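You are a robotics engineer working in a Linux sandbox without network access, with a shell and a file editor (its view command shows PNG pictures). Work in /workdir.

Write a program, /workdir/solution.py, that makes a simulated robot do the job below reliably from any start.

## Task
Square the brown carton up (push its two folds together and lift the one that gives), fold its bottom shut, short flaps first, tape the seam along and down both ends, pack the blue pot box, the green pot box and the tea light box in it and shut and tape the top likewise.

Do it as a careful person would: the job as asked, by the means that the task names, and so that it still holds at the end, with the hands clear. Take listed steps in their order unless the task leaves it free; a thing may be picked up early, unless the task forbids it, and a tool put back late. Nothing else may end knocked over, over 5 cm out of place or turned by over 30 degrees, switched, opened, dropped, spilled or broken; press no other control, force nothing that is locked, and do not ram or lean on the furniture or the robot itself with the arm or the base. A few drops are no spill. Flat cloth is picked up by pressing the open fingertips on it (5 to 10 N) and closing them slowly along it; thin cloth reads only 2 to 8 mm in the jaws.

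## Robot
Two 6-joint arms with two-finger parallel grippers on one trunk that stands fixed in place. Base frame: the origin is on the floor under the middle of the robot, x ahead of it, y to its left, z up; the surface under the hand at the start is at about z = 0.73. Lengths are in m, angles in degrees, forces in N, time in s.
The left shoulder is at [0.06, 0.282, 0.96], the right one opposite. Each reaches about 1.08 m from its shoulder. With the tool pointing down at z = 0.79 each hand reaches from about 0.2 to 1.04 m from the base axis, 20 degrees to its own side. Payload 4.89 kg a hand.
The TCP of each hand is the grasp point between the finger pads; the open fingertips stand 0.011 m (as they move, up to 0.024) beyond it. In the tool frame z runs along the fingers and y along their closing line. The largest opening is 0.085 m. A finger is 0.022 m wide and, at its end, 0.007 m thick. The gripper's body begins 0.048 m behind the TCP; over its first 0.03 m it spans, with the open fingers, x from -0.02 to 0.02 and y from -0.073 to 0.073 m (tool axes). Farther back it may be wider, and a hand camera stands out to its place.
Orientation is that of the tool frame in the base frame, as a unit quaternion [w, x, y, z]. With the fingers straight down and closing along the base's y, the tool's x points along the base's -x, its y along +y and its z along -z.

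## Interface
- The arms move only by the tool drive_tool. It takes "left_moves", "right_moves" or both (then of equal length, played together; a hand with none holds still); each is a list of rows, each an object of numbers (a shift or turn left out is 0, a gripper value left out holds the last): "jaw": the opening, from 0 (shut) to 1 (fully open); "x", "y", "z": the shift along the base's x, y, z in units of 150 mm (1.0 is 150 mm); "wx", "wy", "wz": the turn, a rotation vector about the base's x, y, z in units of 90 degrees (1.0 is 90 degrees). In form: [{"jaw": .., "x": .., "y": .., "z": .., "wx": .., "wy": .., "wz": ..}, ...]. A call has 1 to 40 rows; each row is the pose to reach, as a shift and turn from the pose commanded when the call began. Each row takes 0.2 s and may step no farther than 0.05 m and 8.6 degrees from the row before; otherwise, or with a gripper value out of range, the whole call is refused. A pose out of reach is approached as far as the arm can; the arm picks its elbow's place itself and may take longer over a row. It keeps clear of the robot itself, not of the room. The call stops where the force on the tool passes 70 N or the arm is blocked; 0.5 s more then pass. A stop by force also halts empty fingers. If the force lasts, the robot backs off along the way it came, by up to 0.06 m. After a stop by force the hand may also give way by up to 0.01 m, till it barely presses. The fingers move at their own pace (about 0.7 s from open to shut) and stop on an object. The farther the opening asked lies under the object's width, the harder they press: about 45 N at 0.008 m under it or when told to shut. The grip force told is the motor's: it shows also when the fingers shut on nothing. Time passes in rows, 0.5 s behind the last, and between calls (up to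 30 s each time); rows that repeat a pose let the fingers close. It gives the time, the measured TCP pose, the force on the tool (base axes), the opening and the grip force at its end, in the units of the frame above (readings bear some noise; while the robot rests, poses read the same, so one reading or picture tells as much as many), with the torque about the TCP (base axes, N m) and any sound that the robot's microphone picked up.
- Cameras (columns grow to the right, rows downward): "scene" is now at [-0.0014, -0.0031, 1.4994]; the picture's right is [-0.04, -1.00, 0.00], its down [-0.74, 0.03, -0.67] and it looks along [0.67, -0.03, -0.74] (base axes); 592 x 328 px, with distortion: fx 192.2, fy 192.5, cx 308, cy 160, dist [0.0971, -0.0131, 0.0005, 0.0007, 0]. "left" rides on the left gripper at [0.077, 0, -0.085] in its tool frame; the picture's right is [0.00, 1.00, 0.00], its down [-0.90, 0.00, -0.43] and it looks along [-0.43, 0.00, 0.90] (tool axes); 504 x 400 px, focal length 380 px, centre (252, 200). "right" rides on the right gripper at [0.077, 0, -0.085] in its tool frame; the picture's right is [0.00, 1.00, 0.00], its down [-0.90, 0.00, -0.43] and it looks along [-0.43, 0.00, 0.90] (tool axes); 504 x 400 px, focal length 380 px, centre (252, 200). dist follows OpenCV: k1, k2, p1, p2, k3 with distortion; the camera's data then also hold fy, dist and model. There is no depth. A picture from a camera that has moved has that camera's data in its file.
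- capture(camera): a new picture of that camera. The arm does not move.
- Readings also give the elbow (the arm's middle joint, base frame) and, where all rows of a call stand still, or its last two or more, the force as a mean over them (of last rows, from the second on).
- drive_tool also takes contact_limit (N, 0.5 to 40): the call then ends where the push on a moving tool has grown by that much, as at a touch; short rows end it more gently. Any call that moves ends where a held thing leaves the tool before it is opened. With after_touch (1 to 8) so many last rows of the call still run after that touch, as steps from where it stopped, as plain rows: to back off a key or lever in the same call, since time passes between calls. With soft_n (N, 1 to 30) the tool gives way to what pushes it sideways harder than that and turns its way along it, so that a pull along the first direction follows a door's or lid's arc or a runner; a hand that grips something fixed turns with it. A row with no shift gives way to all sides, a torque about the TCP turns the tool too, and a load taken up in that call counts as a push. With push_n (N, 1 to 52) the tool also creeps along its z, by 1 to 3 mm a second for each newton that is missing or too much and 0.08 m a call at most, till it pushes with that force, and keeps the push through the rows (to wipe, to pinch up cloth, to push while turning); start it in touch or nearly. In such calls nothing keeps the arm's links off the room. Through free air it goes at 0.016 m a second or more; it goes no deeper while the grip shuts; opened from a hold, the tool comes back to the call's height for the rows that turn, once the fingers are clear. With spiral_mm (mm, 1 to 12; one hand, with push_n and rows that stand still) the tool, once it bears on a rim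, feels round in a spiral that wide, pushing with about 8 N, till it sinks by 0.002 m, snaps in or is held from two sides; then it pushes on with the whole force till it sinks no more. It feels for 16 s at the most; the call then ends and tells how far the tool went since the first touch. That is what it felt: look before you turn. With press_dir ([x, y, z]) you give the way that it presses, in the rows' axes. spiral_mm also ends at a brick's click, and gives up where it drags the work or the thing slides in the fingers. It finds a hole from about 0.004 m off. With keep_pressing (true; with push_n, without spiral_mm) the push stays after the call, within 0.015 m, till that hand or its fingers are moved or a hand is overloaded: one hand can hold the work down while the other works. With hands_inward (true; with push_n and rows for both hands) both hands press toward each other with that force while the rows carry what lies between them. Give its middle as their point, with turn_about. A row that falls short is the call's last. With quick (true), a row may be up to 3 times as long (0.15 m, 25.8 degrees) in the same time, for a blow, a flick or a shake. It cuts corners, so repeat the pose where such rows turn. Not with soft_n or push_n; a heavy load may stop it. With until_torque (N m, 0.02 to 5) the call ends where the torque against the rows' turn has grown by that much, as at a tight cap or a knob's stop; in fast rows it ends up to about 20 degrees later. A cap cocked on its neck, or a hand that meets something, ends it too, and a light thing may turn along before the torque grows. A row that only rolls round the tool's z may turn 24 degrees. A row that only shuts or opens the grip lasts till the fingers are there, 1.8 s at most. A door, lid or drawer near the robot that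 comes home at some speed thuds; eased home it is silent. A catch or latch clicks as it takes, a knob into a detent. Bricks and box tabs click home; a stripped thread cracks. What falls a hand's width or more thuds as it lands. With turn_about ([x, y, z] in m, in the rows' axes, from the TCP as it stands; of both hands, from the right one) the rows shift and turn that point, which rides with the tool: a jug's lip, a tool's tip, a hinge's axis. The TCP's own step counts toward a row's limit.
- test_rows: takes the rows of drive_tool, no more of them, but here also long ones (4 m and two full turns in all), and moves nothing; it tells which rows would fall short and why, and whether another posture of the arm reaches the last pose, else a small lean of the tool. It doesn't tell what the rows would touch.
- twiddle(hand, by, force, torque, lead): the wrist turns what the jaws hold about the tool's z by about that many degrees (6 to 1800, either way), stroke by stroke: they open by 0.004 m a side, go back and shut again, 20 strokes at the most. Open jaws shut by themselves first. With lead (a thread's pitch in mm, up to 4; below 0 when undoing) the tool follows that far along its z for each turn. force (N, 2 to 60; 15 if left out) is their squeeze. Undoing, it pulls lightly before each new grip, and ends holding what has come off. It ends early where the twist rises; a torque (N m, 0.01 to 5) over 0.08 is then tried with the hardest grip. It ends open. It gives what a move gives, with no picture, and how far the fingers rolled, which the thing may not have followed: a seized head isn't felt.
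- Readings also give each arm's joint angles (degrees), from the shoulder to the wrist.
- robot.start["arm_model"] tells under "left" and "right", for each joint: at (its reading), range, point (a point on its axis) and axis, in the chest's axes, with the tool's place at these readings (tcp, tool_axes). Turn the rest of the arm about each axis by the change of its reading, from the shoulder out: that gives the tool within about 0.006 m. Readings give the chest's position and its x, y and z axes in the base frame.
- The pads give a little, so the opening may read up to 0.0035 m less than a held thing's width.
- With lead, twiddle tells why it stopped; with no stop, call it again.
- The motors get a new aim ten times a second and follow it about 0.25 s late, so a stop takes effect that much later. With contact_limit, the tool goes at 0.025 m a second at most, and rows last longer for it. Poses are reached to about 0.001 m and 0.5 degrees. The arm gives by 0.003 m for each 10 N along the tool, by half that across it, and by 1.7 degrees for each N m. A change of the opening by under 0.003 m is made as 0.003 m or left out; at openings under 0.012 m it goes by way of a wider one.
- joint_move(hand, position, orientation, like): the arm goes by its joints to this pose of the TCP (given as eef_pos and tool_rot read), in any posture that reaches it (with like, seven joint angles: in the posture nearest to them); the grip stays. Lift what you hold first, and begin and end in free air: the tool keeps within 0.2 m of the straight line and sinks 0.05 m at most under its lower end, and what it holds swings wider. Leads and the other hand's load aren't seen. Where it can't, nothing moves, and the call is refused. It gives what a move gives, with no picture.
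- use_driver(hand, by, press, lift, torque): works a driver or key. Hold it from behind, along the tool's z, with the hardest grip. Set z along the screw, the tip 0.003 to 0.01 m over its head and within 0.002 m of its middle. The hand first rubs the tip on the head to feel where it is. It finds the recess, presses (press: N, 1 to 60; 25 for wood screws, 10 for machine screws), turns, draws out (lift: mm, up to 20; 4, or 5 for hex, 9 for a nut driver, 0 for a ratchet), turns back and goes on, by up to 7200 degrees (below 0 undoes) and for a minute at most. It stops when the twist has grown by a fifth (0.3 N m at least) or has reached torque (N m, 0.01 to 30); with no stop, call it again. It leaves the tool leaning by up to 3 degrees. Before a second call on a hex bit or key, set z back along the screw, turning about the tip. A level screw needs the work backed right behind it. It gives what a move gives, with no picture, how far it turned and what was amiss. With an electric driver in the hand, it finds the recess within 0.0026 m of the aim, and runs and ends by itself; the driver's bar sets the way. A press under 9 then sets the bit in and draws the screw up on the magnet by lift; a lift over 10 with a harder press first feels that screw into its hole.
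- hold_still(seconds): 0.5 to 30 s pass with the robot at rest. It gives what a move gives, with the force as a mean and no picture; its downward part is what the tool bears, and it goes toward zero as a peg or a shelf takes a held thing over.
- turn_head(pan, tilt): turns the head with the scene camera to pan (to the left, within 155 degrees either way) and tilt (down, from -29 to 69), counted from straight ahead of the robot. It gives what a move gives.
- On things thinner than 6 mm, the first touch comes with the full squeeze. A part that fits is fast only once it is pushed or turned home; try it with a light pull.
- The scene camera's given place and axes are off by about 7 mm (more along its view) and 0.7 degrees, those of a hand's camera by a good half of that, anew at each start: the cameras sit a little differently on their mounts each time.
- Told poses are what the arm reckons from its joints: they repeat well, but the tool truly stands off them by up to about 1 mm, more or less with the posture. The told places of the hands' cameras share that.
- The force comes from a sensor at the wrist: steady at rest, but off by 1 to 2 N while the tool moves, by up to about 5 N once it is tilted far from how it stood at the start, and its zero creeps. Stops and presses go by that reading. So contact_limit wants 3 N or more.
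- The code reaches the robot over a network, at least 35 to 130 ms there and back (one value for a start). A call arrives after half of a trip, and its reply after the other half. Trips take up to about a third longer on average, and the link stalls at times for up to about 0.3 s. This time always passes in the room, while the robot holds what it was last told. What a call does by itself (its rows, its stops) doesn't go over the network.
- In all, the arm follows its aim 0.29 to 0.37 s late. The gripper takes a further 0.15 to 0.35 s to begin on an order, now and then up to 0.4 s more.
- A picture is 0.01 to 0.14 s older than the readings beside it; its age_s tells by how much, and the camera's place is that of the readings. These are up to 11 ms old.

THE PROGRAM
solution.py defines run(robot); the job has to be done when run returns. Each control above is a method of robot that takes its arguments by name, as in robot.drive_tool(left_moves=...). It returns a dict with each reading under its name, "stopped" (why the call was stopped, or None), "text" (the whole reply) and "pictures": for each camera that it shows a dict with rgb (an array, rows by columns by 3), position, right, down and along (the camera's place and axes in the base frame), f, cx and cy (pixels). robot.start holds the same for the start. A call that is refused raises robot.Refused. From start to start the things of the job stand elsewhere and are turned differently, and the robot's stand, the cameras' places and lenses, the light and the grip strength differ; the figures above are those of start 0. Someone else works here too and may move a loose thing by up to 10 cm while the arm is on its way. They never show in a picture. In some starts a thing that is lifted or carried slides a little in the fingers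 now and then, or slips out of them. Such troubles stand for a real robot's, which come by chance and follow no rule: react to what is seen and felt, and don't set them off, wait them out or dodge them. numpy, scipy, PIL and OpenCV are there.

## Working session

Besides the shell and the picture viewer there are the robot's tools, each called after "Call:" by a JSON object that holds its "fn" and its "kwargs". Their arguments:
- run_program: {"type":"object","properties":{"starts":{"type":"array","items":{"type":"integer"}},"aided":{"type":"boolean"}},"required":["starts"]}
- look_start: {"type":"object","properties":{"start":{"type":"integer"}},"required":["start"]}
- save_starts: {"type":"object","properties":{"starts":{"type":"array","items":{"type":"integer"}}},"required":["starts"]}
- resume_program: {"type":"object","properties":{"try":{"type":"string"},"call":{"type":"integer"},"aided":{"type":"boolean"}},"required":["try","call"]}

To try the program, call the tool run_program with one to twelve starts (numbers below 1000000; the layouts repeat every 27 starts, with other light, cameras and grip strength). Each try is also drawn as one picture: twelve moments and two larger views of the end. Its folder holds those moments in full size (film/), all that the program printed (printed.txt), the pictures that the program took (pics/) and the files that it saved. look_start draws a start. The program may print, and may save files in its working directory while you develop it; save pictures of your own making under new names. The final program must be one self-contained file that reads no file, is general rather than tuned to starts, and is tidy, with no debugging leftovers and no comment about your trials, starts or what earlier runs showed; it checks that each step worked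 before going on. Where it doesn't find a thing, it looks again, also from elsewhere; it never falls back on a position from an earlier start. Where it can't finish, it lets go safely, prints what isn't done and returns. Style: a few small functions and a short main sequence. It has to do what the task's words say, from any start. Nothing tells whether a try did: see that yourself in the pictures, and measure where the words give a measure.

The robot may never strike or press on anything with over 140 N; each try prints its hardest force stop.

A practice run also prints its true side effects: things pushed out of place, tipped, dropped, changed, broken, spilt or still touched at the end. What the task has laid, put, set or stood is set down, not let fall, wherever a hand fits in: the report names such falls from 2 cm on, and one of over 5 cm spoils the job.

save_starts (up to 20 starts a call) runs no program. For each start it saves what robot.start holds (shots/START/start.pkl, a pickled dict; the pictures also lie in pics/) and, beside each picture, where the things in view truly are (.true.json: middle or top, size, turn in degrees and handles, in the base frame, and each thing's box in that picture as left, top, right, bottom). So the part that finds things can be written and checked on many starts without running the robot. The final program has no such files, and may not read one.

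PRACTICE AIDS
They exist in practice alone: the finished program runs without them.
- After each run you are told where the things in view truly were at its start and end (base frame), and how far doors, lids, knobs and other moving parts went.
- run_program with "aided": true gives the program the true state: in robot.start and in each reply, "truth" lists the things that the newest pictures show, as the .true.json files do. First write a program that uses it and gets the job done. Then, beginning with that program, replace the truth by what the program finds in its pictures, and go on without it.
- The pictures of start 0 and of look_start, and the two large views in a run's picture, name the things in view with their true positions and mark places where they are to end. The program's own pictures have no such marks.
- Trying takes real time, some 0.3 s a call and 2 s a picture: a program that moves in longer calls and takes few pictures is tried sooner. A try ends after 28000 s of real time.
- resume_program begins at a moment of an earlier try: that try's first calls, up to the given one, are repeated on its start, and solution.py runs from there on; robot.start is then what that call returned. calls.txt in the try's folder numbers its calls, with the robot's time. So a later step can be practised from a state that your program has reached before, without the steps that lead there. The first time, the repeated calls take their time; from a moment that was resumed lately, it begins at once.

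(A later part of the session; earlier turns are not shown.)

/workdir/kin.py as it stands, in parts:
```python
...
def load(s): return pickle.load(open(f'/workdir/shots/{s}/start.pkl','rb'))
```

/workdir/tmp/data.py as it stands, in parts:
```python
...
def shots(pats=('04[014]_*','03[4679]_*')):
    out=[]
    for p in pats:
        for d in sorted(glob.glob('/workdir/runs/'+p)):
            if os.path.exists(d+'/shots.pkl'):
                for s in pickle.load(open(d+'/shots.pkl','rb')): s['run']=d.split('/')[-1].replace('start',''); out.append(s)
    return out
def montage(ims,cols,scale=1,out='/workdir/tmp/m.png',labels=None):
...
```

```bash
cd /workdir; cat src/e_steps.py
```

```text
# ---------------------------------------------------------------- the steps

class Job:
    def __init__(self, robot):
        self.arms, self.eyes = Arms(robot), Eyes(robot)
        self.bench = self.carton = self.yaw = None
        self.grip, self.spread = GUN_HELD, False

    # ---- getting about and looking

    def stand(self):
        return angles({h: self.arms.measured(h) for h in HANDS})

    def travel(self, station, opening=None):
        """Bring the hands there through free air."""
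        for _ in range(3):
            self.arms.aim.update({h: self.arms.measured(h) for h in station})
            stop = self.arms.swing(route(self.bench, self.stand(), angles(station)), opening=opening,
                                   holding=any(h in self.bench.loads for h in station))
            if not stop:
                return
        raise Trouble(stop)

    def rest(self, *hands):
        self.travel({h: pose((0.45, 0.45 * SIDE[h], 1.05)) @ pointing(-Z, -X) for h in hands})

    def locate(self, shape, guess):
        """Find a thing from above."""
        for attempt in range(4):
            view = choose_view(self.bench, self.stand(), guess[:3, 3], 0.32 + 0.04 * attempt, 3 * attempt)
            self.travel(view, 0.085)
            found = self.eyes.find(shape, guess, view)
            if found is not None:
                return found
        raise Trouble('the %s is not to be seen' % shape)

    def approach(self, shape, frame, station, note, opening):
        """Go to station(frame), and make sure from there that the thing has stayed where it was."""
        for _ in range(4):
            note(frame)
            self.travel(station(frame), opening)
            seen = self.eyes.find(shape, frame, station(frame))
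            if seen is not None and apart(seen, frame) < 0.012 and norm(rotvec(seen, frame)) < 6:
                note(seen)
                return seen
            frame = self.locate(shape, frame if seen is None else seen)
        raise Trouble('the %s does not stay in place' % shape)

    def shape(self, name):
        return name + ' spread' * self.spread

    def note_carton(self, frame, flaps=FLAP):
        self.carton, footprint = frame, SPREAD if self.spread else (LENGTH + 0.01, WIDTH + 0.02)
        self.bench.put_carton(frame, (*footprint, frame[2, 3] - self.bench.board[2, 3] + flaps))

    def note_flat(self, frame):
        self.bench.put_carton(frame, (*FLAT, 0.012))

    def survey(self):
        self.bench = self.eyes.glance()
        for hand in HANDS:
            middle = apply(self.bench.board, (0.2 * SIDE[hand], -0.04, 0))
            self.travel(choose_view(self.bench, self.stand(), middle, 0.55, among=[hand]), 0.085)
        self.bench, self.flat, self.gives = self.eyes.survey()
        self.note_flat(self.flat)

    # ---- boxes

    def pick(self, name, places):
        """Take a box and lift it; gives the hand and the place that suits the grip."""
        arms, bench, grip, (length, width, height) = self.arms, self.bench, box_grip(name), BOXES[name]
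        hand, box, place = choose_grip(bench, name, places)
        self.rest(*(h for h in HANDS if h != hand))
        box = self.approach(name, box, lambda b: {hand: shift(z=0.08) @ b @ grip}, lambda b: bench.boxes.update({name: b}),
                            width + 0.022)
        arms.glide([{hand: shift(z=0.035) @ box @ grip}])
        arms.glide([{hand: box @ grip}], limit=6)
        arms.wait([hand], 6, width - 0.004)
        if arms.grip(hand) < 3:
            raise Slipped('the fingers missed the %s' % name)
        del bench.boxes[name]
        bench.busy.add(hand)
        bench.loads[hand] = np.array([[*apply(inv(grip), (x, 0, height / 2)), 0.036] for x in np.array([-0.5, 0, 0.5]) * (length - width)])
        arms.glide([{hand: shift(z=0.08) @ box @ grip}], holding=True)
        return hand, place

    def place(self, name, hand, place, over):
        arms, grip = self.arms, box_grip(name)
        self.travel({hand: shift(z=over) @ place @ grip})
        grip = self.eyes.held(name, hand, grip)

        def station(z):
            return {hand: shift(z=z) @ place @ grip}
        arms.glide([station(over), station(0.008)], limit=6, holding=True)
        z = arms.feel(station, np.arange(0.008, -0.011, -0.002), {hand: Z}, 2.5, holding=True)
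        arms.glide([station(z)] * 5, BOXES[name][1] + 0.007)
        del self.bench.loads[hand]
        self.bench.busy.discard(hand)
        arms.glide([station(0.03)], step=0.01)
        arms.glide([station(over - 0.01)], step=0.025)

    def set_aside(self, areas):
        for name in in_the_way(self.bench, areas, self.spot):
            places = [T @ turned for T in free_places(self.bench, name, areas, self.spot)[:6] for turned in box_turns(name)]
            hand, place = self.pick(name, places)
            self.place(name, hand, place, 0.08)
            self.bench.boxes[name] = place

    def pack(self, name):
        hand, place = self.pick(name, box_slots(self.carton, name))
        self.place(name, hand, place, self.carton[2, 3] + FLAP + 0.02 - place[2, 3])

    # ---- squaring up

    def drag(self, flat, place):
        """Slide the flat carton along under the fingertips."""
        def station(frame, z, hand, yaw):
            return {hand: frame @ shift(z=0.022 + z) @ turn(Z, yaw) @ pointing(-Z, X)}
        way, _ = best(list(itertools.product(HANDS, range(0, 360, 90))),
                      lambda way: least_room(self.bench, [station(T, z, *way) for T in (flat, place) for z in (0, 0.06)]))
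        self.travel(station(flat, 0.06, *way), 0.085)
        z = self.arms.feel(lambda z: station(flat, z, *way), np.arange(0.012, -0.015, -0.003), {way[0]: Z}, 10)
        self.arms.glide([station(place, z, *way), station(place, 0.06, *way)], step=0.01)

    def make_room(self):
        """Choose where to open the carton and where to work on it, and clear both places."""
        self.flat = self.locate('flat carton', self.flat)
        self.note_flat(self.flat)
        place, self.opening = choose_opening(self.bench, self.flat, self.gives)
        self.spot = choose_spot(self.bench, self.opening)
        self.set_aside(opening_area(self.flat) + opening_area(place))
        if apart(place, self.flat) > 0:
            self.drag(self.flat, place)
            self.flat = self.locate('flat carton', place)

    def square_up(self):
        """Push the folds together, lift the one that gives until the carton is wide open, and stand it on end."""
        arms, hands, lying = self.arms, self.opening.hands, self.opening.lying
        flat = self.approach('flat carton', self.flat, lambda f: hands(lying(f, 0, 0.07), 0, -0.012), self.note_flat, 0)
        outward = {h: s * flat[:3, 0] for h, s in SIDE.items()}
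        arms.glide([hands(lying(flat, 0, 0.025), 0, -0.012)])
        beside = hands(lying(flat, 0), 0, -0.012)
        arms.glide([beside], limit=8)
        arms.glide([raised(beside, -0.0055)] * 3)
        self.opening.lower = {h: beside[h][2, 3] - arms.measured(h)[2, 3] - 0.0004 for h in HANDS}
        firm = arms.feel(lambda d: hands(lying(flat, 0), 0, d), [-0.012, *np.arange(-0.002, 0.02, 0.003)], outward, 25)
        arms.glide([hands(lying(flat, a, np.interp(a, [20, 50], [0, 0.002])), a, np.interp(a, [8, 30, 60], [firm, 0.003, 0]))
                    for a in np.arange(2.5, 131, 2.5)], step=0.03)
        wide = lying(flat, FOLD_STOP, 0.002)
        firm = arms.feel(lambda d: hands(wide, FOLD_STOP, d), np.arange(-0.002, 0.014, 0.002), outward, 13)
        high = self.opening.standing(self.spot, 0.14)
        arms.glide([hands(between(shift(z=0.06) @ wide, high, t), FOLD_STOP, firm) for t in np.linspace(0, 1, 16)], step=0.025)
        up = arms.feel(lambda z: hands(self.opening.standing(self.spot, z), FOLD_STOP, firm),
                       np.arange(0.015, -0.02, -0.003), dict.fromkeys(HANDS, Z), 1.5)
        down = self.opening.standing(self.spot, up)
        arms.glide([hands(down, a) for a in range(FOLD_STOP, 45, -5)] + [hands(down, 50, -0.01)])
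        self.note_carton(self.spot @ shift(z=UPENDED))
        self.carton = self.locate('open carton', self.carton)

    # ---- flaps

    def fold_short_flaps(self):
        """Bend both in as far as they go, so that they stay shut when they spring back."""
        arms = self.arms
        carton = self.approach(self.shape('open carton'), self.carton, lambda c: raised(on_short_flaps(c, 0, 0.025), 0.05), self.note_carton, 0)
        arms.glide([on_short_flaps(carton, 0, 0.025)] + [on_short_flaps(carton, a) for a in range(0, 162, 7)], limit=20)
        end = arms.feel(lambda a: on_short_flaps(carton, a), np.arange(165, 198, 4), {h: -s * carton[:3, 0] for h, s in SIDE.items()}, 3)
        arms.glide([on_short_flaps(carton, a) for a in np.linspace(end, 70, 10)] + [raised(on_short_flaps(carton, 70), 0.08)], step=0.025)

    def fold_long_flaps(self):
        """Fold both; the left hand keeps one down while the right hand turns, and then holds both."""
        arms, first = self.arms, -50 if self.spread else 0
        carton = self.approach(self.shape('half-shut carton'), self.carton, lambda c: on_long_flaps(c, first, 0.035), self.note_carton, 0)
        self.yaw, _ = holding_yaw(self.bench, carton)
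        arms.glide([on_long_flaps(carton, a) for a in range(first, 91, 10)], limit=20)
        self.spread = False
        self.note_carton(carton)
        self.eyes.find('dev folded', carton, ['left'])  # DEV
        arms.feel(lambda down: only('left', on_long_flaps(carton, 90, down=down)), np.arange(0, 0.025, 0.003), {'left': Z}, 4)
        arms.glide([only('right', on_long_flaps(carton, a, out)) for a, out in ((70, 0), (50, 0), (30, 0), (10, 0.035))], step=0.025)
        self.travel(on_second_flap(carton, -20, self.yaw, 0.035), 0.085)
        self.eyes.find('dev hover', carton, HANDS)  # DEV
        arms.glide([on_second_flap(carton, a, self.yaw) for a in range(10, 81, 10)]
                   + [on_second_flap(carton, 90, self.yaw, 0.004, 0.05), on_seam(carton, 0.05, self.yaw, 0.004)], limit=20)
        arms.feel(lambda gap: on_seam(carton, 0.05, self.yaw, gap), [0.004, *np.arange(-0.003, -0.025, -0.003)], {'right': Z}, 11)
        self.bench.busy.add('right')
        self.note_carton(carton, flaps=0)
        arms.glide([only('left', raised(on_long_flaps(carton, a, out), z)) for a, out, z in ((90, 0, 0.02), (60, 0.04, 0.03))], step=0.025)
        self.note_carton(self.locate('shut carton', carton), flaps=0)

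    def spread_long_flaps(self):
        """Bend the long flaps outward, out of the way of the hand that packs."""
        carton = self.approach('open carton', self.carton, lambda c: raised(in_long_flaps(c, 0, 0.016), 0.05), self.note_carton, 0)
        self.arms.glide([in_long_flaps(carton, 0, 0.016)] + [in_long_flaps(carton, a) for a in range(-10, -101, -10)], limit=15)
        self.arms.glide([in_long_flaps(carton, a) for a in range(-90, -19, 10)] + [raised(in_long_flaps(carton, -20), 0.06)], step=0.025)
        self.spread = True
        self.note_carton(carton)

    # ---- tape

    def take_gun(self):
        arms, bench = self.arms, self.bench
        gun = self.approach('tape gun', self.locate('tape gun', bench.gun), lambda g: {'left': g @ GUN_TAKEN @ shift(z=-0.09)},
                            lambda g: setattr(bench, 'gun', g), 0.051)
        arms.glide([{'left': gun @ GUN_TAKEN}], limit=10)
        arms.wait(['left'], 6, 0)
        if not 0.016 < arms.width('left') < 0.028:
            raise Slipped('the fingers missed the handle of the tape gun')
        self.gun_place, bench.gun = gun, None
        bench.loads.update(GUN_LOAD)
        bench.busy.add('left')
        arms.glide([{'left': shift(z=z) @ gun @ GUN_TAKEN} for z in (0.02, 0.09)], holding=True)

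    def return_gun(self):
        arms, bench = self.arms, self.bench

        def station(z):
            return {'left': shift(z=z) @ self.gun_place @ self.grip}
        self.travel(station(0.08))
        z = arms.feel(station, [0.016, *np.arange(0.008, -0.02, -0.002)], {'left': Z}, 4, holding=True)
        arms.glide([station(z)] * 5, 0.051)
        del bench.loads['left']
        bench.busy.discard('left')
        arms.glide([{'left': station(z)['left'] @ shift(z=-0.09)}])
        bench.gun = self.gun_place

    def roller(self):
        """Where the roller is, along and over the carton's upper face."""
        return apply(inv(self.carton) @ self.arms.measured('left') @ inv(self.grip), ROLLER)[[0, 2]]

    def roll(self, *places):
        self.arms.glide([rolling(self.carton, *place, self.grip) for place in (*places, places[-1])], step=0.008, deg=4, holding=True)

    def roll_on_top(self, up, *places):
        """Roll along the seam, aiming a little under where the roller finds it."""
        for along, pitch in places:
            self.roll((along, up, pitch))
            up = self.roller()[1] - np.interp(pitch, [70, 120], [0.0055, 0.0035])
        return up

    def let_go_of_seam(self, along):
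        off = raised(on_seam(self.carton, along, self.yaw), 0.045)
        self.arms.glide([off, {'right': pose(-0.11 * self.carton[:3, 1] + 0.03 * Z) @ off['right']}], step=0.025)
        self.bench.busy.discard('right')

    def run_tape(self):
        """Up the right end, along the seam, down the left end, and cut."""
        arms, carton, ahead = self.arms, self.carton, self.carton[:3, 0]
        self.travel(rolling(carton, -0.15, -0.03, 70))
        self.grip = self.eyes.held('tape gun', 'left', GUN_HELD)
        arms.aim['left'] = arms.measured('left')
        arms.sounds.clear()
        near = arms.feel(lambda s: rolling(carton, s, -DOWN_THE_END, 70, self.grip), [-0.14, *np.arange(-0.122, -0.09, 0.003)],
                         {'left': -ahead}, 6, holding=True)
        self.roll((near, 0.019, 70))
        up = arms.feel(lambda up: rolling(carton, near + 0.008, up, 70, self.grip), np.arange(0.019, -0.004, -0.002),
                       {'left': Z}, 6, holding=True)
        up = self.roll_on_top(up, (-0.07, 70), (-0.04, 70))
        if not any('rip' in sound for sound in arms.sounds):
            raise Trouble('no tape comes off the roll')
        self.let_go_of_seam(0.05)
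        up = self.roll_on_top(up, (-0.01, 73), (0.02, 82), (0.045, 93), (0.065, 106), (0.085, 120))
        self.travel(raised(on_seam(carton, -0.045, self.yaw), 0.04))
        arms.feel(lambda gap: on_seam(carton, -0.045, self.yaw, gap), [0.008, *np.arange(0, -0.025, -0.003)], {'right': Z}, 14)
        self.bench.busy.add('right')
        self.eyes.held('tape gun', 'left', self.grip)  # DEV
        self.roll((0.095, up + 0.001, 125), (0.105, up + 0.001, 130), (0.115, up - 0.002, 135), (0.122, up - 0.008, 140))
        far = arms.feel(lambda s: rolling(carton, s, up - 0.018, 145, self.grip), np.arange(0.124, 0.095, -0.002),
                        {'left': ahead}, 5.5, holding=True)
        self.roll((far, -DOWN_THE_END, 145))
        for pitch in range(141, 104, -4):
            self.roll((far, -DOWN_THE_END, pitch))
            if any('snap' in sound for sound in arms.sounds):
                break
        else:
            raise Trouble('the blade does not cut the tape')
        self.roll((far + 0.04, -DOWN_THE_END, pitch), (far + 0.05, 0, pitch))
        self.let_go_of_seam(-0.045)

    def shut_and_tape(self):
        self.fold_short_flaps()
        self.fold_long_flaps()
        self.take_gun()
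        self.run_tape()
        self.return_gun()

    # ---- turning over

    def tip(self, spot, tilt, was, start, end):
        """Take the carton by its ends, at its middle, and tip it by a quarter turn."""
        arms, outward = self.arms, {h: s * spot[:3, 0] for h, s in SIDE.items()}
        arms.glide([on_ends(spot @ shift(z=start), t, -0.03) for t in np.linspace(was, tilt, 12)], step=0.03)
        firm = arms.feel(lambda d: on_ends(spot @ shift(z=start), tilt, d), [-0.012, *np.arange(-0.002, 0.014, 0.002)], outward, 14)
        arms.glide([on_ends(spot @ shift(z=0.125), tilt + t, firm) for t in np.linspace(0, 90, 14)], step=0.02)
        z = arms.feel(lambda z: on_ends(spot @ shift(z=z), tilt + 90, firm), end + np.arange(0.012, -0.015, -0.003),
                      dict.fromkeys(HANDS, Z), 2)
        arms.glide([on_ends(spot @ shift(z=z), tilt + 90, -0.03)])

    def turn_over(self):
        standing, lying = UPENDED / 2, (WIDTH + 2 * CARD) / 2
        tilt, _ = tipping_tilt(self.bench, self.carton @ shift(z=-UPENDED))
        carton = self.approach('taped carton', self.locate('taped carton', self.carton), lambda c: on_ends(c @ shift(z=-standing), tilt + 45, -0.04),
                               lambda c: self.note_carton(c, flaps=0), 0.043)
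        spot = carton @ shift(z=-UPENDED)
        self.tip(spot, tilt, tilt + 45, standing, lying)
        self.tip(spot, tilt, tilt + 90, lying, standing)
        self.arms.glide([on_ends(spot @ shift(z=standing), tilt + t, -0.04) for t in (90, 75, 60, 45)], step=0.03)
        self.note_carton(spot @ shift(z=UPRIGHT))
        self.carton = self.locate('open carton', self.carton)

    def pack_boxes(self):
        self.spread_long_flaps()
        for name in BOXES:
            self.pack(name)
        self.locate('open carton spread', self.carton)


def run(robot):
    job = Job(robot)
    steps = [('look the table over', job.survey), ('make room', job.make_room), ('square the carton up', job.square_up),
             ('shut and tape the bottom', job.shut_and_tape), ('turn the carton over', job.turn_over),
             ('pack the boxes', job.pack_boxes), ('shut and tape the top', job.shut_and_tape)]
    for done, (_, step) in enumerate(steps):
        step()
    job.locate('taped carton', job.carton)
    inspect_ends(job)  # DEV
    job.rest(*HANDS)
```

```bash
cd /workdir; cat src/d_truth.py; cat src/z_dev.py; cat tmp/data.py
```

```text
# ---------------------------------------------------------------- DEV: eyes from the truth
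LAYOUTS = np.array([[0.82, 0.123, 0.781, 0.109, -135.0], [0.396, 0.416, 0.422, 0.474, -90.0], [0.671, 0.018, 0.678, 0.011, -135.0], [0.692, 0.158, 0.659, 0.155, -135.0], [0.578, 0.12, 0.631, 0.116, -135.0], [0.637, 0.128, 0.64, 0.109, -135.0], [0.622, 0.066, 0.629, 0.058, -135.0], [0.628, 0.109, 0.642, 0.118, -134.0], [0.629, 0.111, 0.636, 0.105, -134.0], [0.654, 0.16, 0.66, 0.154, -134.0], [0.712, 0.214, 0.719, 0.207, -133.0], [0.636, 0.213, 0.719, 0.186, -134.0], [0.763, 0.123, 0.77, 0.116, -135.0], [0.618, 0.124, 0.625, 0.118, -134.0], [0.641, 0.082, 0.653, 0.056, -136.0], [0.685, 0.127, 0.692, 0.12, -136.0], [0.702, 0.116, 0.708, 0.11, -134.0], [0.71, 0.085, 0.76, 0.06, -135.0], [0.618, 0.135, 0.625, 0.128, -135.0], [0.621, 0.121, 0.644, 0.055, -133.0], [0.642, 0.06, 0.649, 0.054, -134.0], [0.622, 0.058, 0.63, 0.051, -138.0], [0.686, 0.192, 0.693, 0.185, -138.0], [0.62, 0.061, 0.628, 0.055, -137.0], [0.653, 0.086, 0.66, 0.079, -134.0], [0.705, 0.135, 0.667, 0.074, -135.0], [0.696, 0.048, 0.708, 0.033, -135.0]])


class TruthEyes:
    def __init__(self, robot):
        self.robot, self.known = robot, {}
        self.take(robot.start)

    def take(self, reply):
        t = reply.get('truth') or []
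        now = {x['name']: x for x in (t['things'] if isinstance(t, dict) else t)}
        self.known.update(now)
        return now

    def snap(self, cameras):
        now = {}
        for c in cameras:
            now.update(self.take(self.robot.capture(camera=c)))
        return now

    def bench(self):
        K = self.known
        on = lambda t, z=0.742, more=0: pose([*t['centre'][:2], z]) @ turn(Z, t['yaw'] + more)
        if 'packing board' in K:
            board = on(K['packing board'], more=180)
        else:
            row = min(LAYOUTS, key=lambda r: norm(r[:2] - true_frame('flat carton', K, None)[:2, 3]))
            board = pose([*row[2:4], 0.742]) @ turn(Z, row[4] + 180)
        leaf = on(K['carton leaflet'], 0.863, 180) if 'carton leaflet' in K else board @ shift(0, -0.3, 0.121)
        return Bench(board, leaf)

    def glance(self):
        b = self.bench()
        return Bench(b.board, b.board @ shift(0, -0.3, 0.121))

    def survey(self):
        self.snap(['left', 'right', 'scene'])
        b, K = self.bench(), self.known
        b.gun = true_frame('tape gun', K, None)
        b.boxes = {n: true_frame(n, K, None) for n in BOXES}
        return b, true_frame('flat carton', K, None), 1

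    def find(self, shape, guess, hands):
        now = self.snap(hands)
        found = true_frame(shape, now, guess)
        if found is None:
            now.update(self.snap(['scene']))
            found = true_frame(shape, now, guess)
        print('  find', shape, 'off', None if found is None else off(guess, found))
        return guess if found is None else found

    def held(self, shape, hand, grip):
        now = self.snap([hand])
        tool = tool_of(self.robot.last, hand)
        if shape in BOXES and shape in now:
            t = now[shape]
            print('  held', shape, t, 'expected centre', apply(tool @ inv(grip), (0, 0, BOXES[shape][2] / 2)).round(4))
        elif shape == 'tape gun' and 'red tape gun' in now:
            grip = true_gun_grip(now['red tape gun'], tool)
        return grip


Eyes = TruthEyes


# ---------------------------------------------------------------- DEV: logging
import pickle, traceback, sys
np.set_printoptions(precision=3, suppress=True, linewidth=220)


def off(A, B):
    D = inv(A) @ B
    return '[%.1f %.1f %.1f mm %.1f deg]' % (*(D[:3, 3] * 1000), azimuth(D[:3, 0]))


def tool_of(r, hand):
    return pose(r[hand + '_eef_pos'], Rotation.from_quat(np.roll(r[hand + '_tool_rot'], -1)).as_matrix())


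def nearest_yaw(T, guess, period):
    if guess is None:
        return T
    d = azimuth(T[:3, 0]) - azimuth(guess[:3, 0])
    return T @ turn(Z, wrap(d, period) - d)


def true_frame(shape, K, guess):
    if shape in BOXES:
        t = K.get(shape)
        return t and nearest_yaw(pose(np.array(t['centre']) - [0, 0, BOXES[shape][2] / 2]) @ turn(Z, t['yaw']), guess, 180 if 'tea' in shape else 90)
    if shape == 'tape gun':
        t = K.get('red tape gun')
        return t and pose([*t['centre'][:2], t['centre'][2] - GUN_AXIS]) @ turn(Z, t['yaw'])
    if shape == 'flat carton':
        t = K.get('brown carton inside')
        return t and pose([*t['top'][:2], 0.742]) @ turn(Z, t['yaw']) @ shift(0.07, 0.045) @ turn(Z, 180)
    c = lambda n: np.array(K[n]['centre']) if n in K else None
    f, b, l, r = (c('brown carton' + n) for n in ('', ' back wall', ' left wall', ' right wall'))
    pairs = [(p, q) for p, q in ((f, b), (l, r)) if p is not None and q is not None]
    if not pairs:
        return None
    mid = np.mean([p + q for p, q in pairs], axis=0) / 2
    g = azimuth(guess[:3, 0])
    yaws = [wrap(azimuth(p - q) + (90 if p is f else 0) - g, 180) for p, q in pairs]
    return pose([*mid[:2], guess[2, 3]]) @ turn(Z, g + yaws[-1])


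def true_gun_grip(t, tool):
    from scipy.optimize import least_squares
    G = lambda x: shift(x[1], 0, x[2]) @ gun_grip(x[0], 0.003)
    def res(x):
        T = tool @ inv(G(x))
        return np.r_[apply(T, (0, 0, GUN_AXIS)) - t['centre'], apply(T, (-0.093, -0.018, GUN_AXIS)) - t['handles'][0], 0.001 * (np.degrees(np.arccos(T[2, 2])) - t['tilt']), x[2] * 0.5]
    s = least_squares(res, [45, 0, 0], x_scale=[1, 0.001, 0.001])
    print('  true gun grip: lean %.1f along %.1f up %.1f  res' % (s.x[0], s.x[1] * 1000, s.x[2] * 1000), (s.fun * 1000).round(1))
    return G(s.x)


def inspect_ends(job):
    c, blocks = job.carton, job.bench.blocks(True)
    for s in (1, -1):
        point, stand = apply(c, (0.1 * s, 0, -0.03)), job.stand()
        views = [{h: viewing(point, -c[:3, :3] @ [s * cosd(a), sind(a), 0] * slant - Z, d, heading(b))} for h in HANDS for slant in (1.0, 0.7) for a in (0, 25, -25)
                 for d in (0.3, 0.24) for b in range(0, 360, 45)]
        def cost(v):
            (h, q), = angles(v).items()
            other = [arm_balls(o, stand[o], None, True) for o in HANDS if o != h]
            return abs(q - stand[h]).max() / 100 + 3 * (-(v[h] @ CAMERA)[2, 2]) - 200 * min(ENOUGH, *margins({h: q}, blocks, {}, True, other))
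        v = min(views, key=cost)
        job.travel(v, 0.085)
        job.arms.robot.capture(camera=next(iter(v)))
        job.rest(*v)


def carton_state(K):
    return ' '.join('%s=%s' % (''.join(w[0] for w in n.split()[2:]), t['now']) for n, t in sorted(K.items()) if 'carton' in n and 'now' in t)


class Logged:
    def __init__(self, robot):
        self.r, self.start, self.Refused, self.n, self.last, self.shots = robot, robot.start, robot.Refused, globals().get('FIRST', 0), robot.start, []

    def __getattr__(self, name):
        def call(**kw):
            st = [f.name for f in traceback.extract_stack()]
            tag = '>'.join(x for x in st[st.index('run') + 2:-1] if x not in ('glide', 'slide', 'swing', 'shut_and_tape', '<lambda>', 'snap', 'call', 'step'))
            out = getattr(self.r, name)(**kw)
            self.n += 1
            if name == 'capture':
                t = out.get('truth') or []
                K = {x['name']: x for x in (t['things'] if isinstance(t, dict) else t)}
                print('%3d %s %s  %s' % (self.n, tag, kw['camera'], carton_state(K)))
                fr, ctx = sys._getframe(), {}
                while fr:
                    if fr.f_code.co_name in ('find', 'held'):
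                        ctx = {k: fr.f_locals.get(k) for k in ('shape', 'guess', 'grip')}
                    fr = fr.f_back
                self.shots.append(dict(ctx, n=self.n, tag=tag, camera=kw['camera'], pic=out['pictures'][kw['camera']], truth=K,
                                       reading={k: v for k, v in self.last.items() if k not in ('pictures', 'truth', 'arm_model')}))
                return out
            self.last = out
            hands = [h for h in HANDS if h + '_moves' in kw] or HANDS
            heard = [l for l in out['text'].splitlines() if 'heard' in l]
            print('%3d t%.0f %s x%d %s %s %s' % (self.n, out['time_s'], tag, len(kw.get(hands[0] + '_moves', [])), ' '.join(
                '%s p%s F%s w%.4f g%.0f' % (h[0].upper(), np.array(out[h + '_eef_pos']), np.round(out[h + '_force'], 1), out[h + '_grip_width'], out[h + '_grip_force'])
                for h in hands), 'STOP ' + out['stopped'] if out['stopped'] else ' '.join(l for l in out['text'].splitlines() if 'reach' in l), ' '.join(heard)))
            return out
        return call


plain_run, STATES = run, []


def recorded(name):
    plain = getattr(Job, name)

    def step(job, *args):
        state = {k: v for k, v in vars(job).items() if k not in ('arms', 'eyes')}
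        eyes = {k: v for k, v in vars(job.eyes).items() if k not in ('robot', 'arms')}
        state = dict(state, bench=job.bench and vars(job.bench), opening=vars(state['opening']) if state.get('opening') else None)
        STATES.append((job.arms.robot.n, name, args, pickle.dumps((state, eyes, job.arms.aim))))
        return plain(job, *args)
    setattr(Job, name, step)


for _name in ('make_room', 'square_up', 'fold_short_flaps', 'fold_long_flaps', 'take_gun', 'run_tape', 'return_gun', 'turn_over',
              'spread_long_flaps', 'pack'):
    recorded(_name)


def restored(robot, blob):
    state, eyes, aim = pickle.loads(blob)
    job = Job(robot)
    vars(job).update(state)
    vars(job.eyes).update(eyes)
    job.bench = Bench(None, None)
    vars(job.bench).update(state['bench'])
    job.opening = Opening(1, 30)
    vars(job.opening).update(state['opening'] or {})
    return job


def run(robot):
    logged = Logged(robot)
    try:
        plain_run(logged)
        logged.capture(camera='scene')
    except Exception:
        print(traceback.format_exc())
        for c in ('scene', 'left', 'right'):
            logged.capture(camera=c)
    pickle.dump(logged.shots, open('shots.pkl', 'wb'))
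    pickle.dump(STATES, open('states.pkl', 'wb'))
import pickle,glob,collections,os
def shots(pats=('04[014]_*','03[4679]_*')):
    out=[]
    for p in pats:
        for d in sorted(glob.glob('/workdir/runs/'+p)):
            if os.path.exists(d+'/shots.pkl'):
                for s in pickle.load(open(d+'/shots.pkl','rb')): s['run']=d.split('/')[-1].replace('start',''); out.append(s)
    return out
def montage(ims,cols,scale=1,out='/workdir/tmp/m.png',labels=None):
    import cv2,numpy as np
    ims=[cv2.resize(np.ascontiguousarray(i[...,::-1] if i.ndim==3 else np.dstack([i]*3)),None,fx=scale,fy=scale,interpolation=cv2.INTER_AREA) for i in ims]
    H=max(i.shape[0] for i in ims); W=max(i.shape[1] for i in ims); m=np.zeros(((len(ims)+cols-1)//cols*H,cols*W,3),np.uint8)
    for k,im in enumerate(ims):
        if labels: cv2.putText(im,str(labels[k]),(3,13),0,0.42,(0,255,255),1)
        m[k//cols*H:k//cols*H+im.shape[0],k%cols*W:k%cols*W+im.shape[1]]=im
    cv2.imwrite(out,m)
```

```bash
cd /workdir; ls runs | tail -30; ls shots | head -40; ls shots/0 shots/0/pics; python3 - <<'E'
import sys; sys.path.insert(0,'tmp')
from data import *
S=shots()
import collections
print(len(S))
print(collections.Counter((s.get('shape'),s['tag']) for s in S))
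s=S[0]; print({k:(v if k!='rgb' else v.shape) for k,v in s['pic'].items()})
import pprint; pprint.pprint(s['truth'],width=220,compact=True)
E
```

```text
030_start4
031_start4
032_start4
033_start4
034_start4
035_start4
036_start4
037_start4
038_start4
039_start4
040_start27
040_start28
040_start29
040_start34
041_start27
041_start28
041_start29
041_start34
042_start4
043_start4
044_start54
044_start55
044_start56
044_start59
044_start62
044_start64
044_start71
044_start76
044_start79
044_start80
0
1
10
11
12
13
14
15
16
17
18
19
2
20
21
22
23
24
25
26
3
4
5
6
7
8
9
shots/0:
pics
start.pkl

shots/0/pics:
000_left.json
000_left.png
000_left.true.json
000_right.json
000_right.png
000_right.true.json
000_scene.json
000_scene.png
000_scene.true.json
501
Counter({(None, 'survey>survey'): 57, (None, ''): 55, ('flat carton', 'square_up>approach>find'): 28, ('open carton', 'fold_short_flaps>approach>find'): 26, ('half-shut carton', 'fold_long_flaps>approach>find'): 24, ('tape gun', 'run_tape>held'): 24, ('dev hover', 'fold_long_flaps>find'): 24, ('flat carton', 'make_room>locate>find'): 21, ('shut carton', 'fold_long_flaps>locate>find'): 17, ('tape gun', 'take_gun>locate>find'): 17, ('tape gun', 'take_gun>approach>find'): 17, ('half-shut carton spread', 'fold_long_flaps>approach>find'): 14, ('dev folded', 'fold_long_flaps>find'): 12, ('taped carton', 'turn_over>approach>find'): 12, ('open carton', 'pack_boxes>spread_long_flaps>approach>find'): 12, ('open carton spread', 'fold_short_flaps>approach>find'): 12, ('open carton', 'square_up>locate>find'): 11, (None, 'inspect_ends'): 10, ('tea light box', 'make_room>set_aside>pick>approach>find'): 7, ('tea light box', 'make_room>set_aside>place>held'): 7, ('taped carton', 'turn_over>locate>find'): 6, ('open carton', 'turn_over>locate>find'):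 6, ('blue pot box', 'pack_boxes>pack>pick>approach>find'): 6, ('blue pot box', 'pack_boxes>pack>place>held'): 6, ('green pot box', 'pack_boxes>pack>pick>approach>find'): 6, ('green pot box', 'pack_boxes>pack>place>held'): 6, ('tea light box', 'pack_boxes>pack>pick>approach>find'): 6, ('tea light box', 'pack_boxes>pack>place>held'): 6, ('green pot box', 'make_room>set_aside>pick>approach>find'): 5, ('green pot box', 'make_room>set_aside>place>held'): 5, ('open carton spread', 'pack_boxes>locate>find'): 5, ('taped carton', 'locate>find'): 5, ('blue pot box', 'make_room>set_aside>pick>approach>find'): 4, ('half-shut carton', 'step>fold_long_flaps>approach>find'): 4, ('blue pot box', 'make_room>set_aside>place>held'): 3, ('open carton', 'fold_short_flaps>approach>locate>find'): 2, ('flat carton', 'step>square_up>approach>find'): 2, ('open carton', 'step>fold_short_flaps>approach>find'): 2, ('flat carton', 'step>make_room>locate>find'): 1, ('tea light box', 'step>make_room>set_aside>pick>approach>find'): 1, ('tea light box', 'step>make_room>set_aside>place>held'): 1, ('open carton', 'step>square_up>locate>find'): 1, ('half-shut carton', 'step>fold_long_flaps>approach>locate>find'): 1, ('shut carton', 'step>fold_long_flaps>locate>find'): 1, ('tape gun', 'step>take_gun>locate>find'): 1, ('tape gun', 'step>take_gun>approach>find'): 1, ('tape gun', 'step>run_tape>held'): 1})
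{'position': array([-0.0018,  0.0083,  1.4993]), 'right': array([ 0.0992, -0.9951,  0.    ]), 'down': array([-0.7352, -0.0733, -0.6739]), 'along': array([ 0.6705,  0.0668, -0.7389]), 'f': 220.3, 'cx': 308.0, 'cy': 160.0, 'fy': 220.6, 'dist': array([ 0.0971, -0.0131,  0.0005,  0.0007,  0.    ]), 'model': 'radial', 'age_s': 0.047, 'rgb': (328, 592, 3)}
{'blue pot box': {'centre': [0.669, -0.038, 0.763], 'foot_top_z': [0.742, 0.784], 'name': 'blue pot box', 'size': [0.054, 0.054, 0.042], 'tilt': 0, 'yaw': -82.0},
 'brown carton back bottom flap': {'axis': [-0.73, -0.68, 0.0],
                                   'centre': [0.71, 0.14, 0.753],
                                   'handles': [[0.667, 0.138, 0.753]],
                                   'moves': 'turns',
                                   'name': 'brown carton back bottom flap',
                                   'now': 0.0,
                                   'pivot': [0.734, 0.114, 0.753],
                                   'shut_open': [90.0, 0.0]},
 'brown carton back top flap': {'axis': [0.73, 0.68, 0.0],
                                'centre': [0.827, 0.013, 0.753],
                                'handles': [[0.846, -0.007, 0.753]],
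                                'moves': 'turns',
                                'name': 'brown carton back top flap',
                                'now': 0.0,
                                'pivot': [0.803, 0.039, 0.753],
                                'shut_open': [90.0, 0.0]},
 'brown carton back wall': {'axis': [-0.68, 0.73, 0.0], 'centre': [0.768, 0.077, 0.753], 'moves': 'turns', 'name': 'brown carton back wall', 'now': 178.0, 'pivot': [0.695, 0.008, 0.751], 'shut_open': [90.0, 0.0]},
 'brown carton front bottom flap': {'axis': [0.73, 0.68, 0.0],
                                    'centre': [0.812, 0.235, 0.744],
                                    'handles': [[0.817, 0.277, 0.744]],
                                    'moves': 'turns',
                                    'name': 'brown carton front bottom flap',
                                    'now': 0.0,
                                    'pivot': [0.837, 0.209, 0.744],
                                    'shut_open': [90.0, 0.0]},
 'brown carton inside': {'name': 'brown carton inside', 'size': [0.188, 0.128], 'top': [0.841, 0.204, 0.815], 'yaw': -137.0},
 'brown carton left bottom flap': {'axis': [-0.73, -0.68, 0.03],
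                                   'centre': [0.837, 0.253, 0.75],
                                   'handles': [[0.802, 0.257, 0.751]],
                                   'moves': 'turns',
                                   'name': 'brown carton left bottom flap',
                                   'now': 0.0,
                                   'pivot': [0.861, 0.226, 0.75],
                                   'shut_open': [90.0, 0.0]},
 'brown carton right bottom flap': {'axis': [0.73, 0.68, -0.03],
                                    'centre': [0.69, 0.116, 0.746],
                                    'handles': [[0.688, 0.152, 0.745]],
                                    'moves': 'turns',
                                    'name': 'brown carton right bottom flap',
                                    'now': -0.0,
                                    'pivot': [0.715, 0.09, 0.746],
                                    'shut_open': [90.0, 0.0]},
 'brown carton right top flap': {'axis': [-0.73, -0.68, 0.03],
                                 'centre': [0.803, -0.004, 0.746],
                                 'handles': [[0.821, -0.024, 0.746]],
                                 'moves': 'turns',
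                                 'name': 'brown carton right top flap',
                                 'now': -0.0,
                                 'pivot': [0.778, 0.022, 0.746],
                                 'shut_open': [90.0, 0.0]},
 'brown carton right wall': {'axis': [-0.68, 0.73, 0.0], 'centre': [0.746, 0.056, 0.746], 'moves': 'turns', 'name': 'brown carton right wall', 'now': 2.0, 'pivot': [0.798, 0.104, 0.745], 'shut_open': [90.0, 0.0]},
 'green pot box': {'centre': [0.496, -0.116, 0.763], 'foot_top_z': [0.742, 0.784], 'name': 'green pot box', 'size': [0.054, 0.054, 0.042], 'tilt': 0, 'yaw': 81.0},
 'tea light box': {'centre': [0.515, -0.004, 0.76], 'foot_top_z': [0.742, 0.778], 'name': 'tea light box', 'size': [0.12, 0.042, 0.036], 'tilt': 0, 'yaw': -51.0}}
```

```bash
cd /workdir; python3 - <<'E'
import sys,pickle; sys.path.insert(0,'tmp')
from data import *
ims=[pickle.load(open('shots/%d/start.pkl'%i,'rb'))['pictures']['scene']['rgb'] for i in (0,1,2,5,8,11,14,19,25)]
montage(ims,3,1,labels=[0,1,2,5,8,11,14,19,25])
E
```

```text
(no output)
```

View /workdir/tmp/m.png

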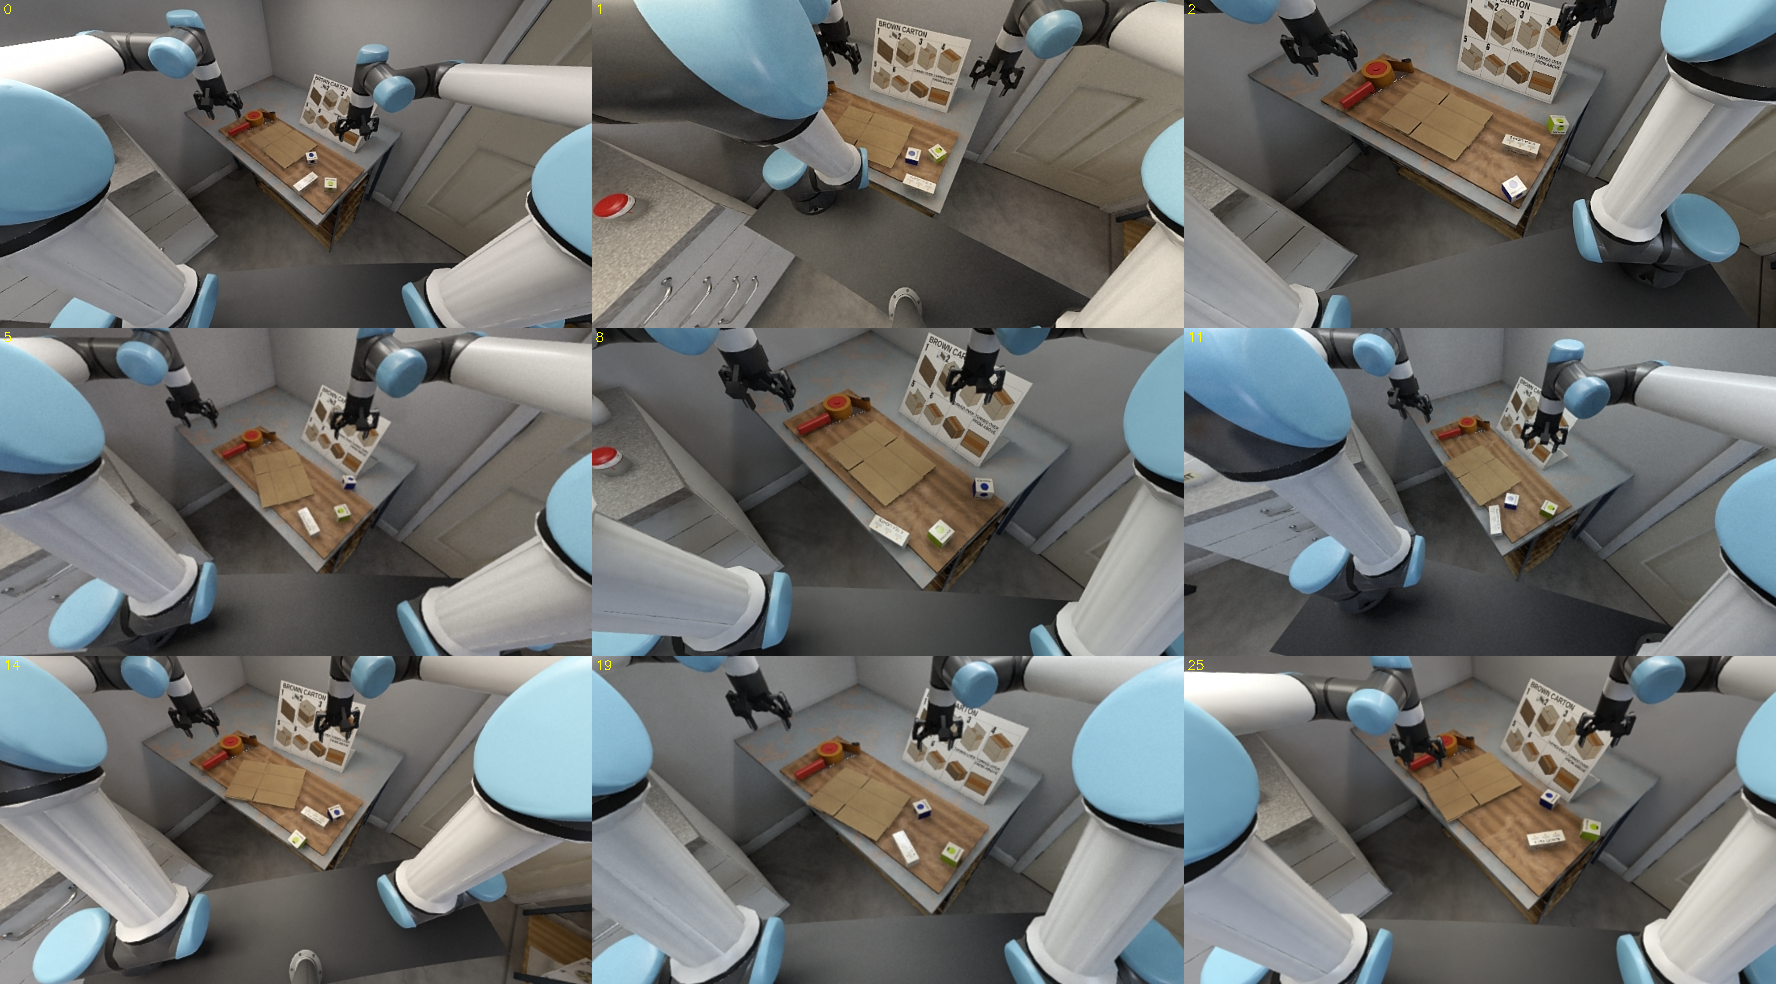

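```bash
cd /workdir; python3 - <<'E'
import sys,pickle; sys.path.insert(0,'tmp')
from data import *
S=[s for s in shots(['044_*']) if s['tag']=='survey>survey' and s['camera']!='scene']
montage([s['pic']['rgb'] for s in S],5,0.72,labels=[s['run']+s['camera'] for s in S])
E
```

```text
(no output)
```

View /workdir/tmp/m.png

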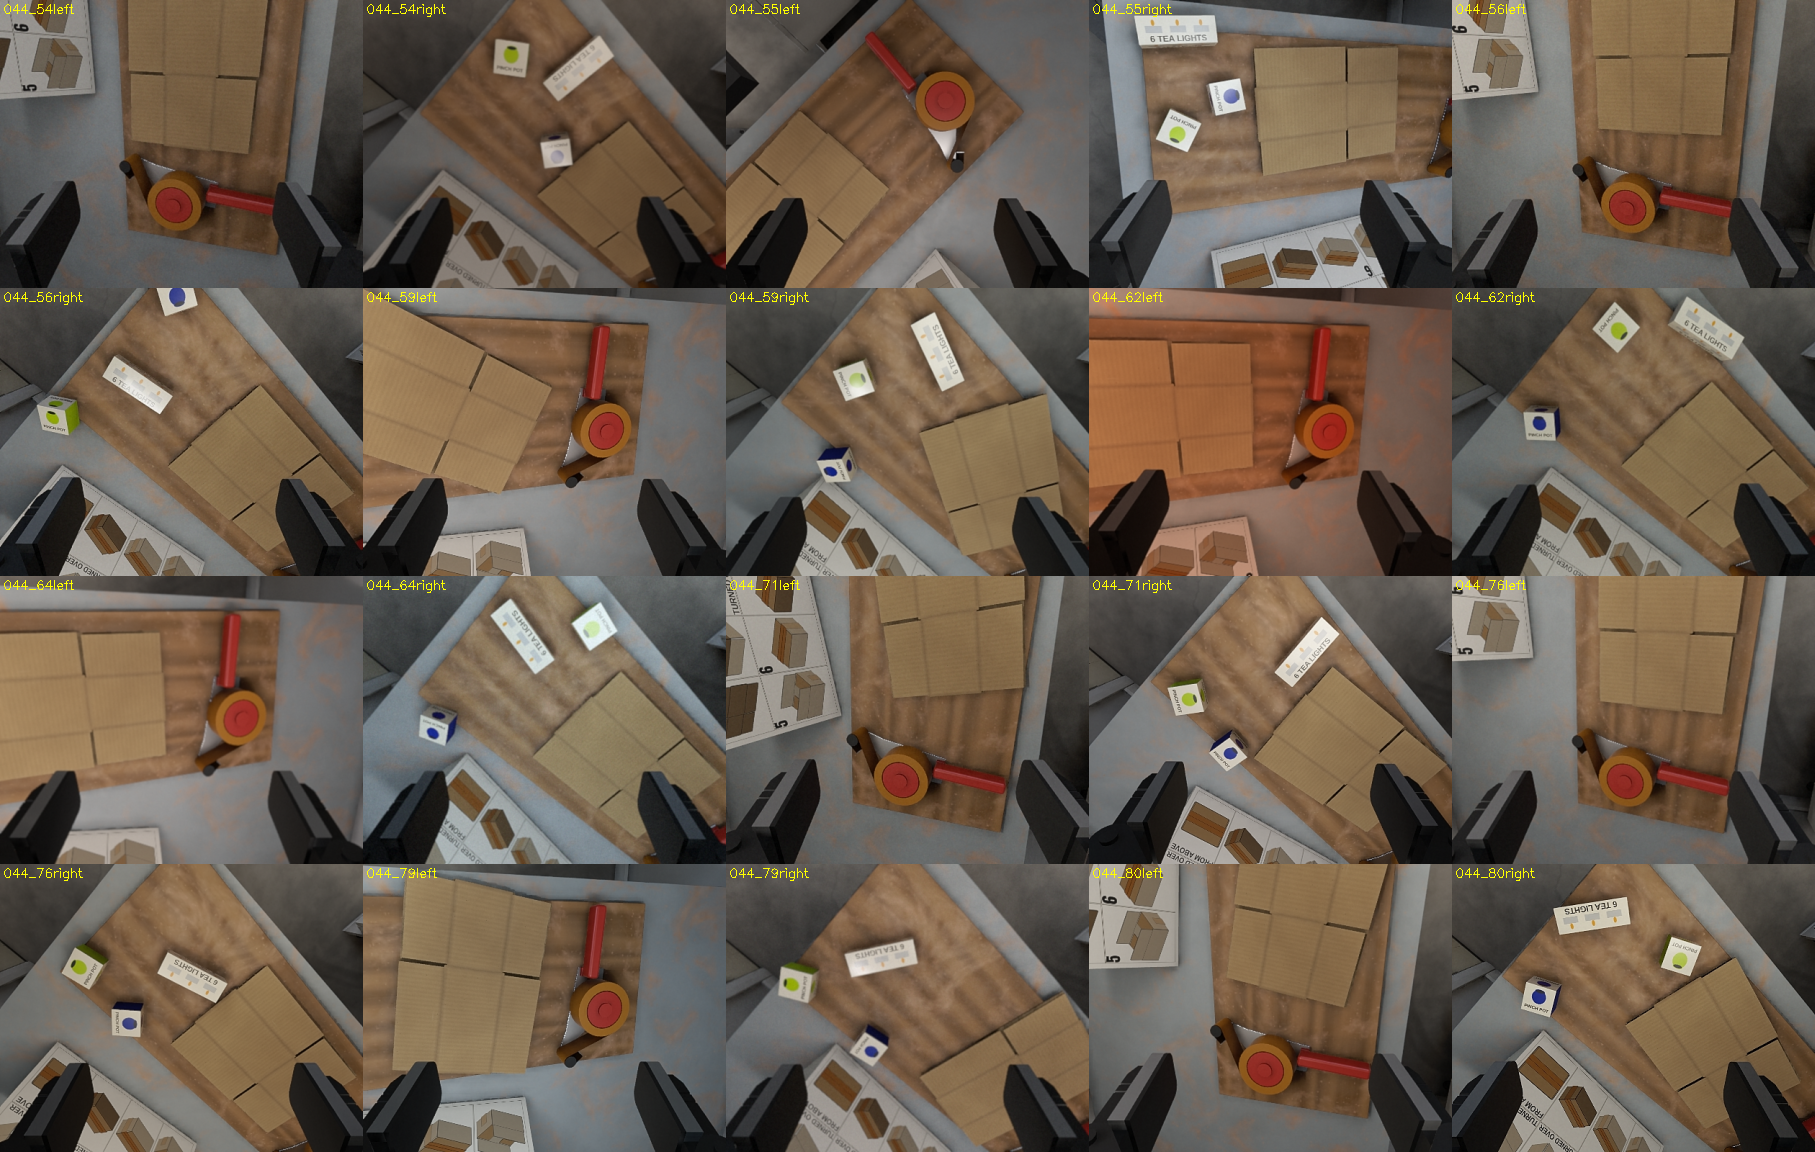

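```bash
cd /workdir; python3 - <<'E'
import sys,pickle; sys.path.insert(0,'tmp')
from data import *
S=[s for s in shots(['044_*']) if 'locate' in s['tag'] and s['camera']!='scene' and 'carton' in s['shape'] and s['run'] in('044_62','044_76')]
S=[s for s in S if s['shape']!='flat carton']
print(len(S))
S=S[:12]
montage([s['pic']['rgb'] for s in S],4,0.95,labels=[s['run']+s['camera']+' '+s['shape'] for s in S])
E
```

```text
15
```

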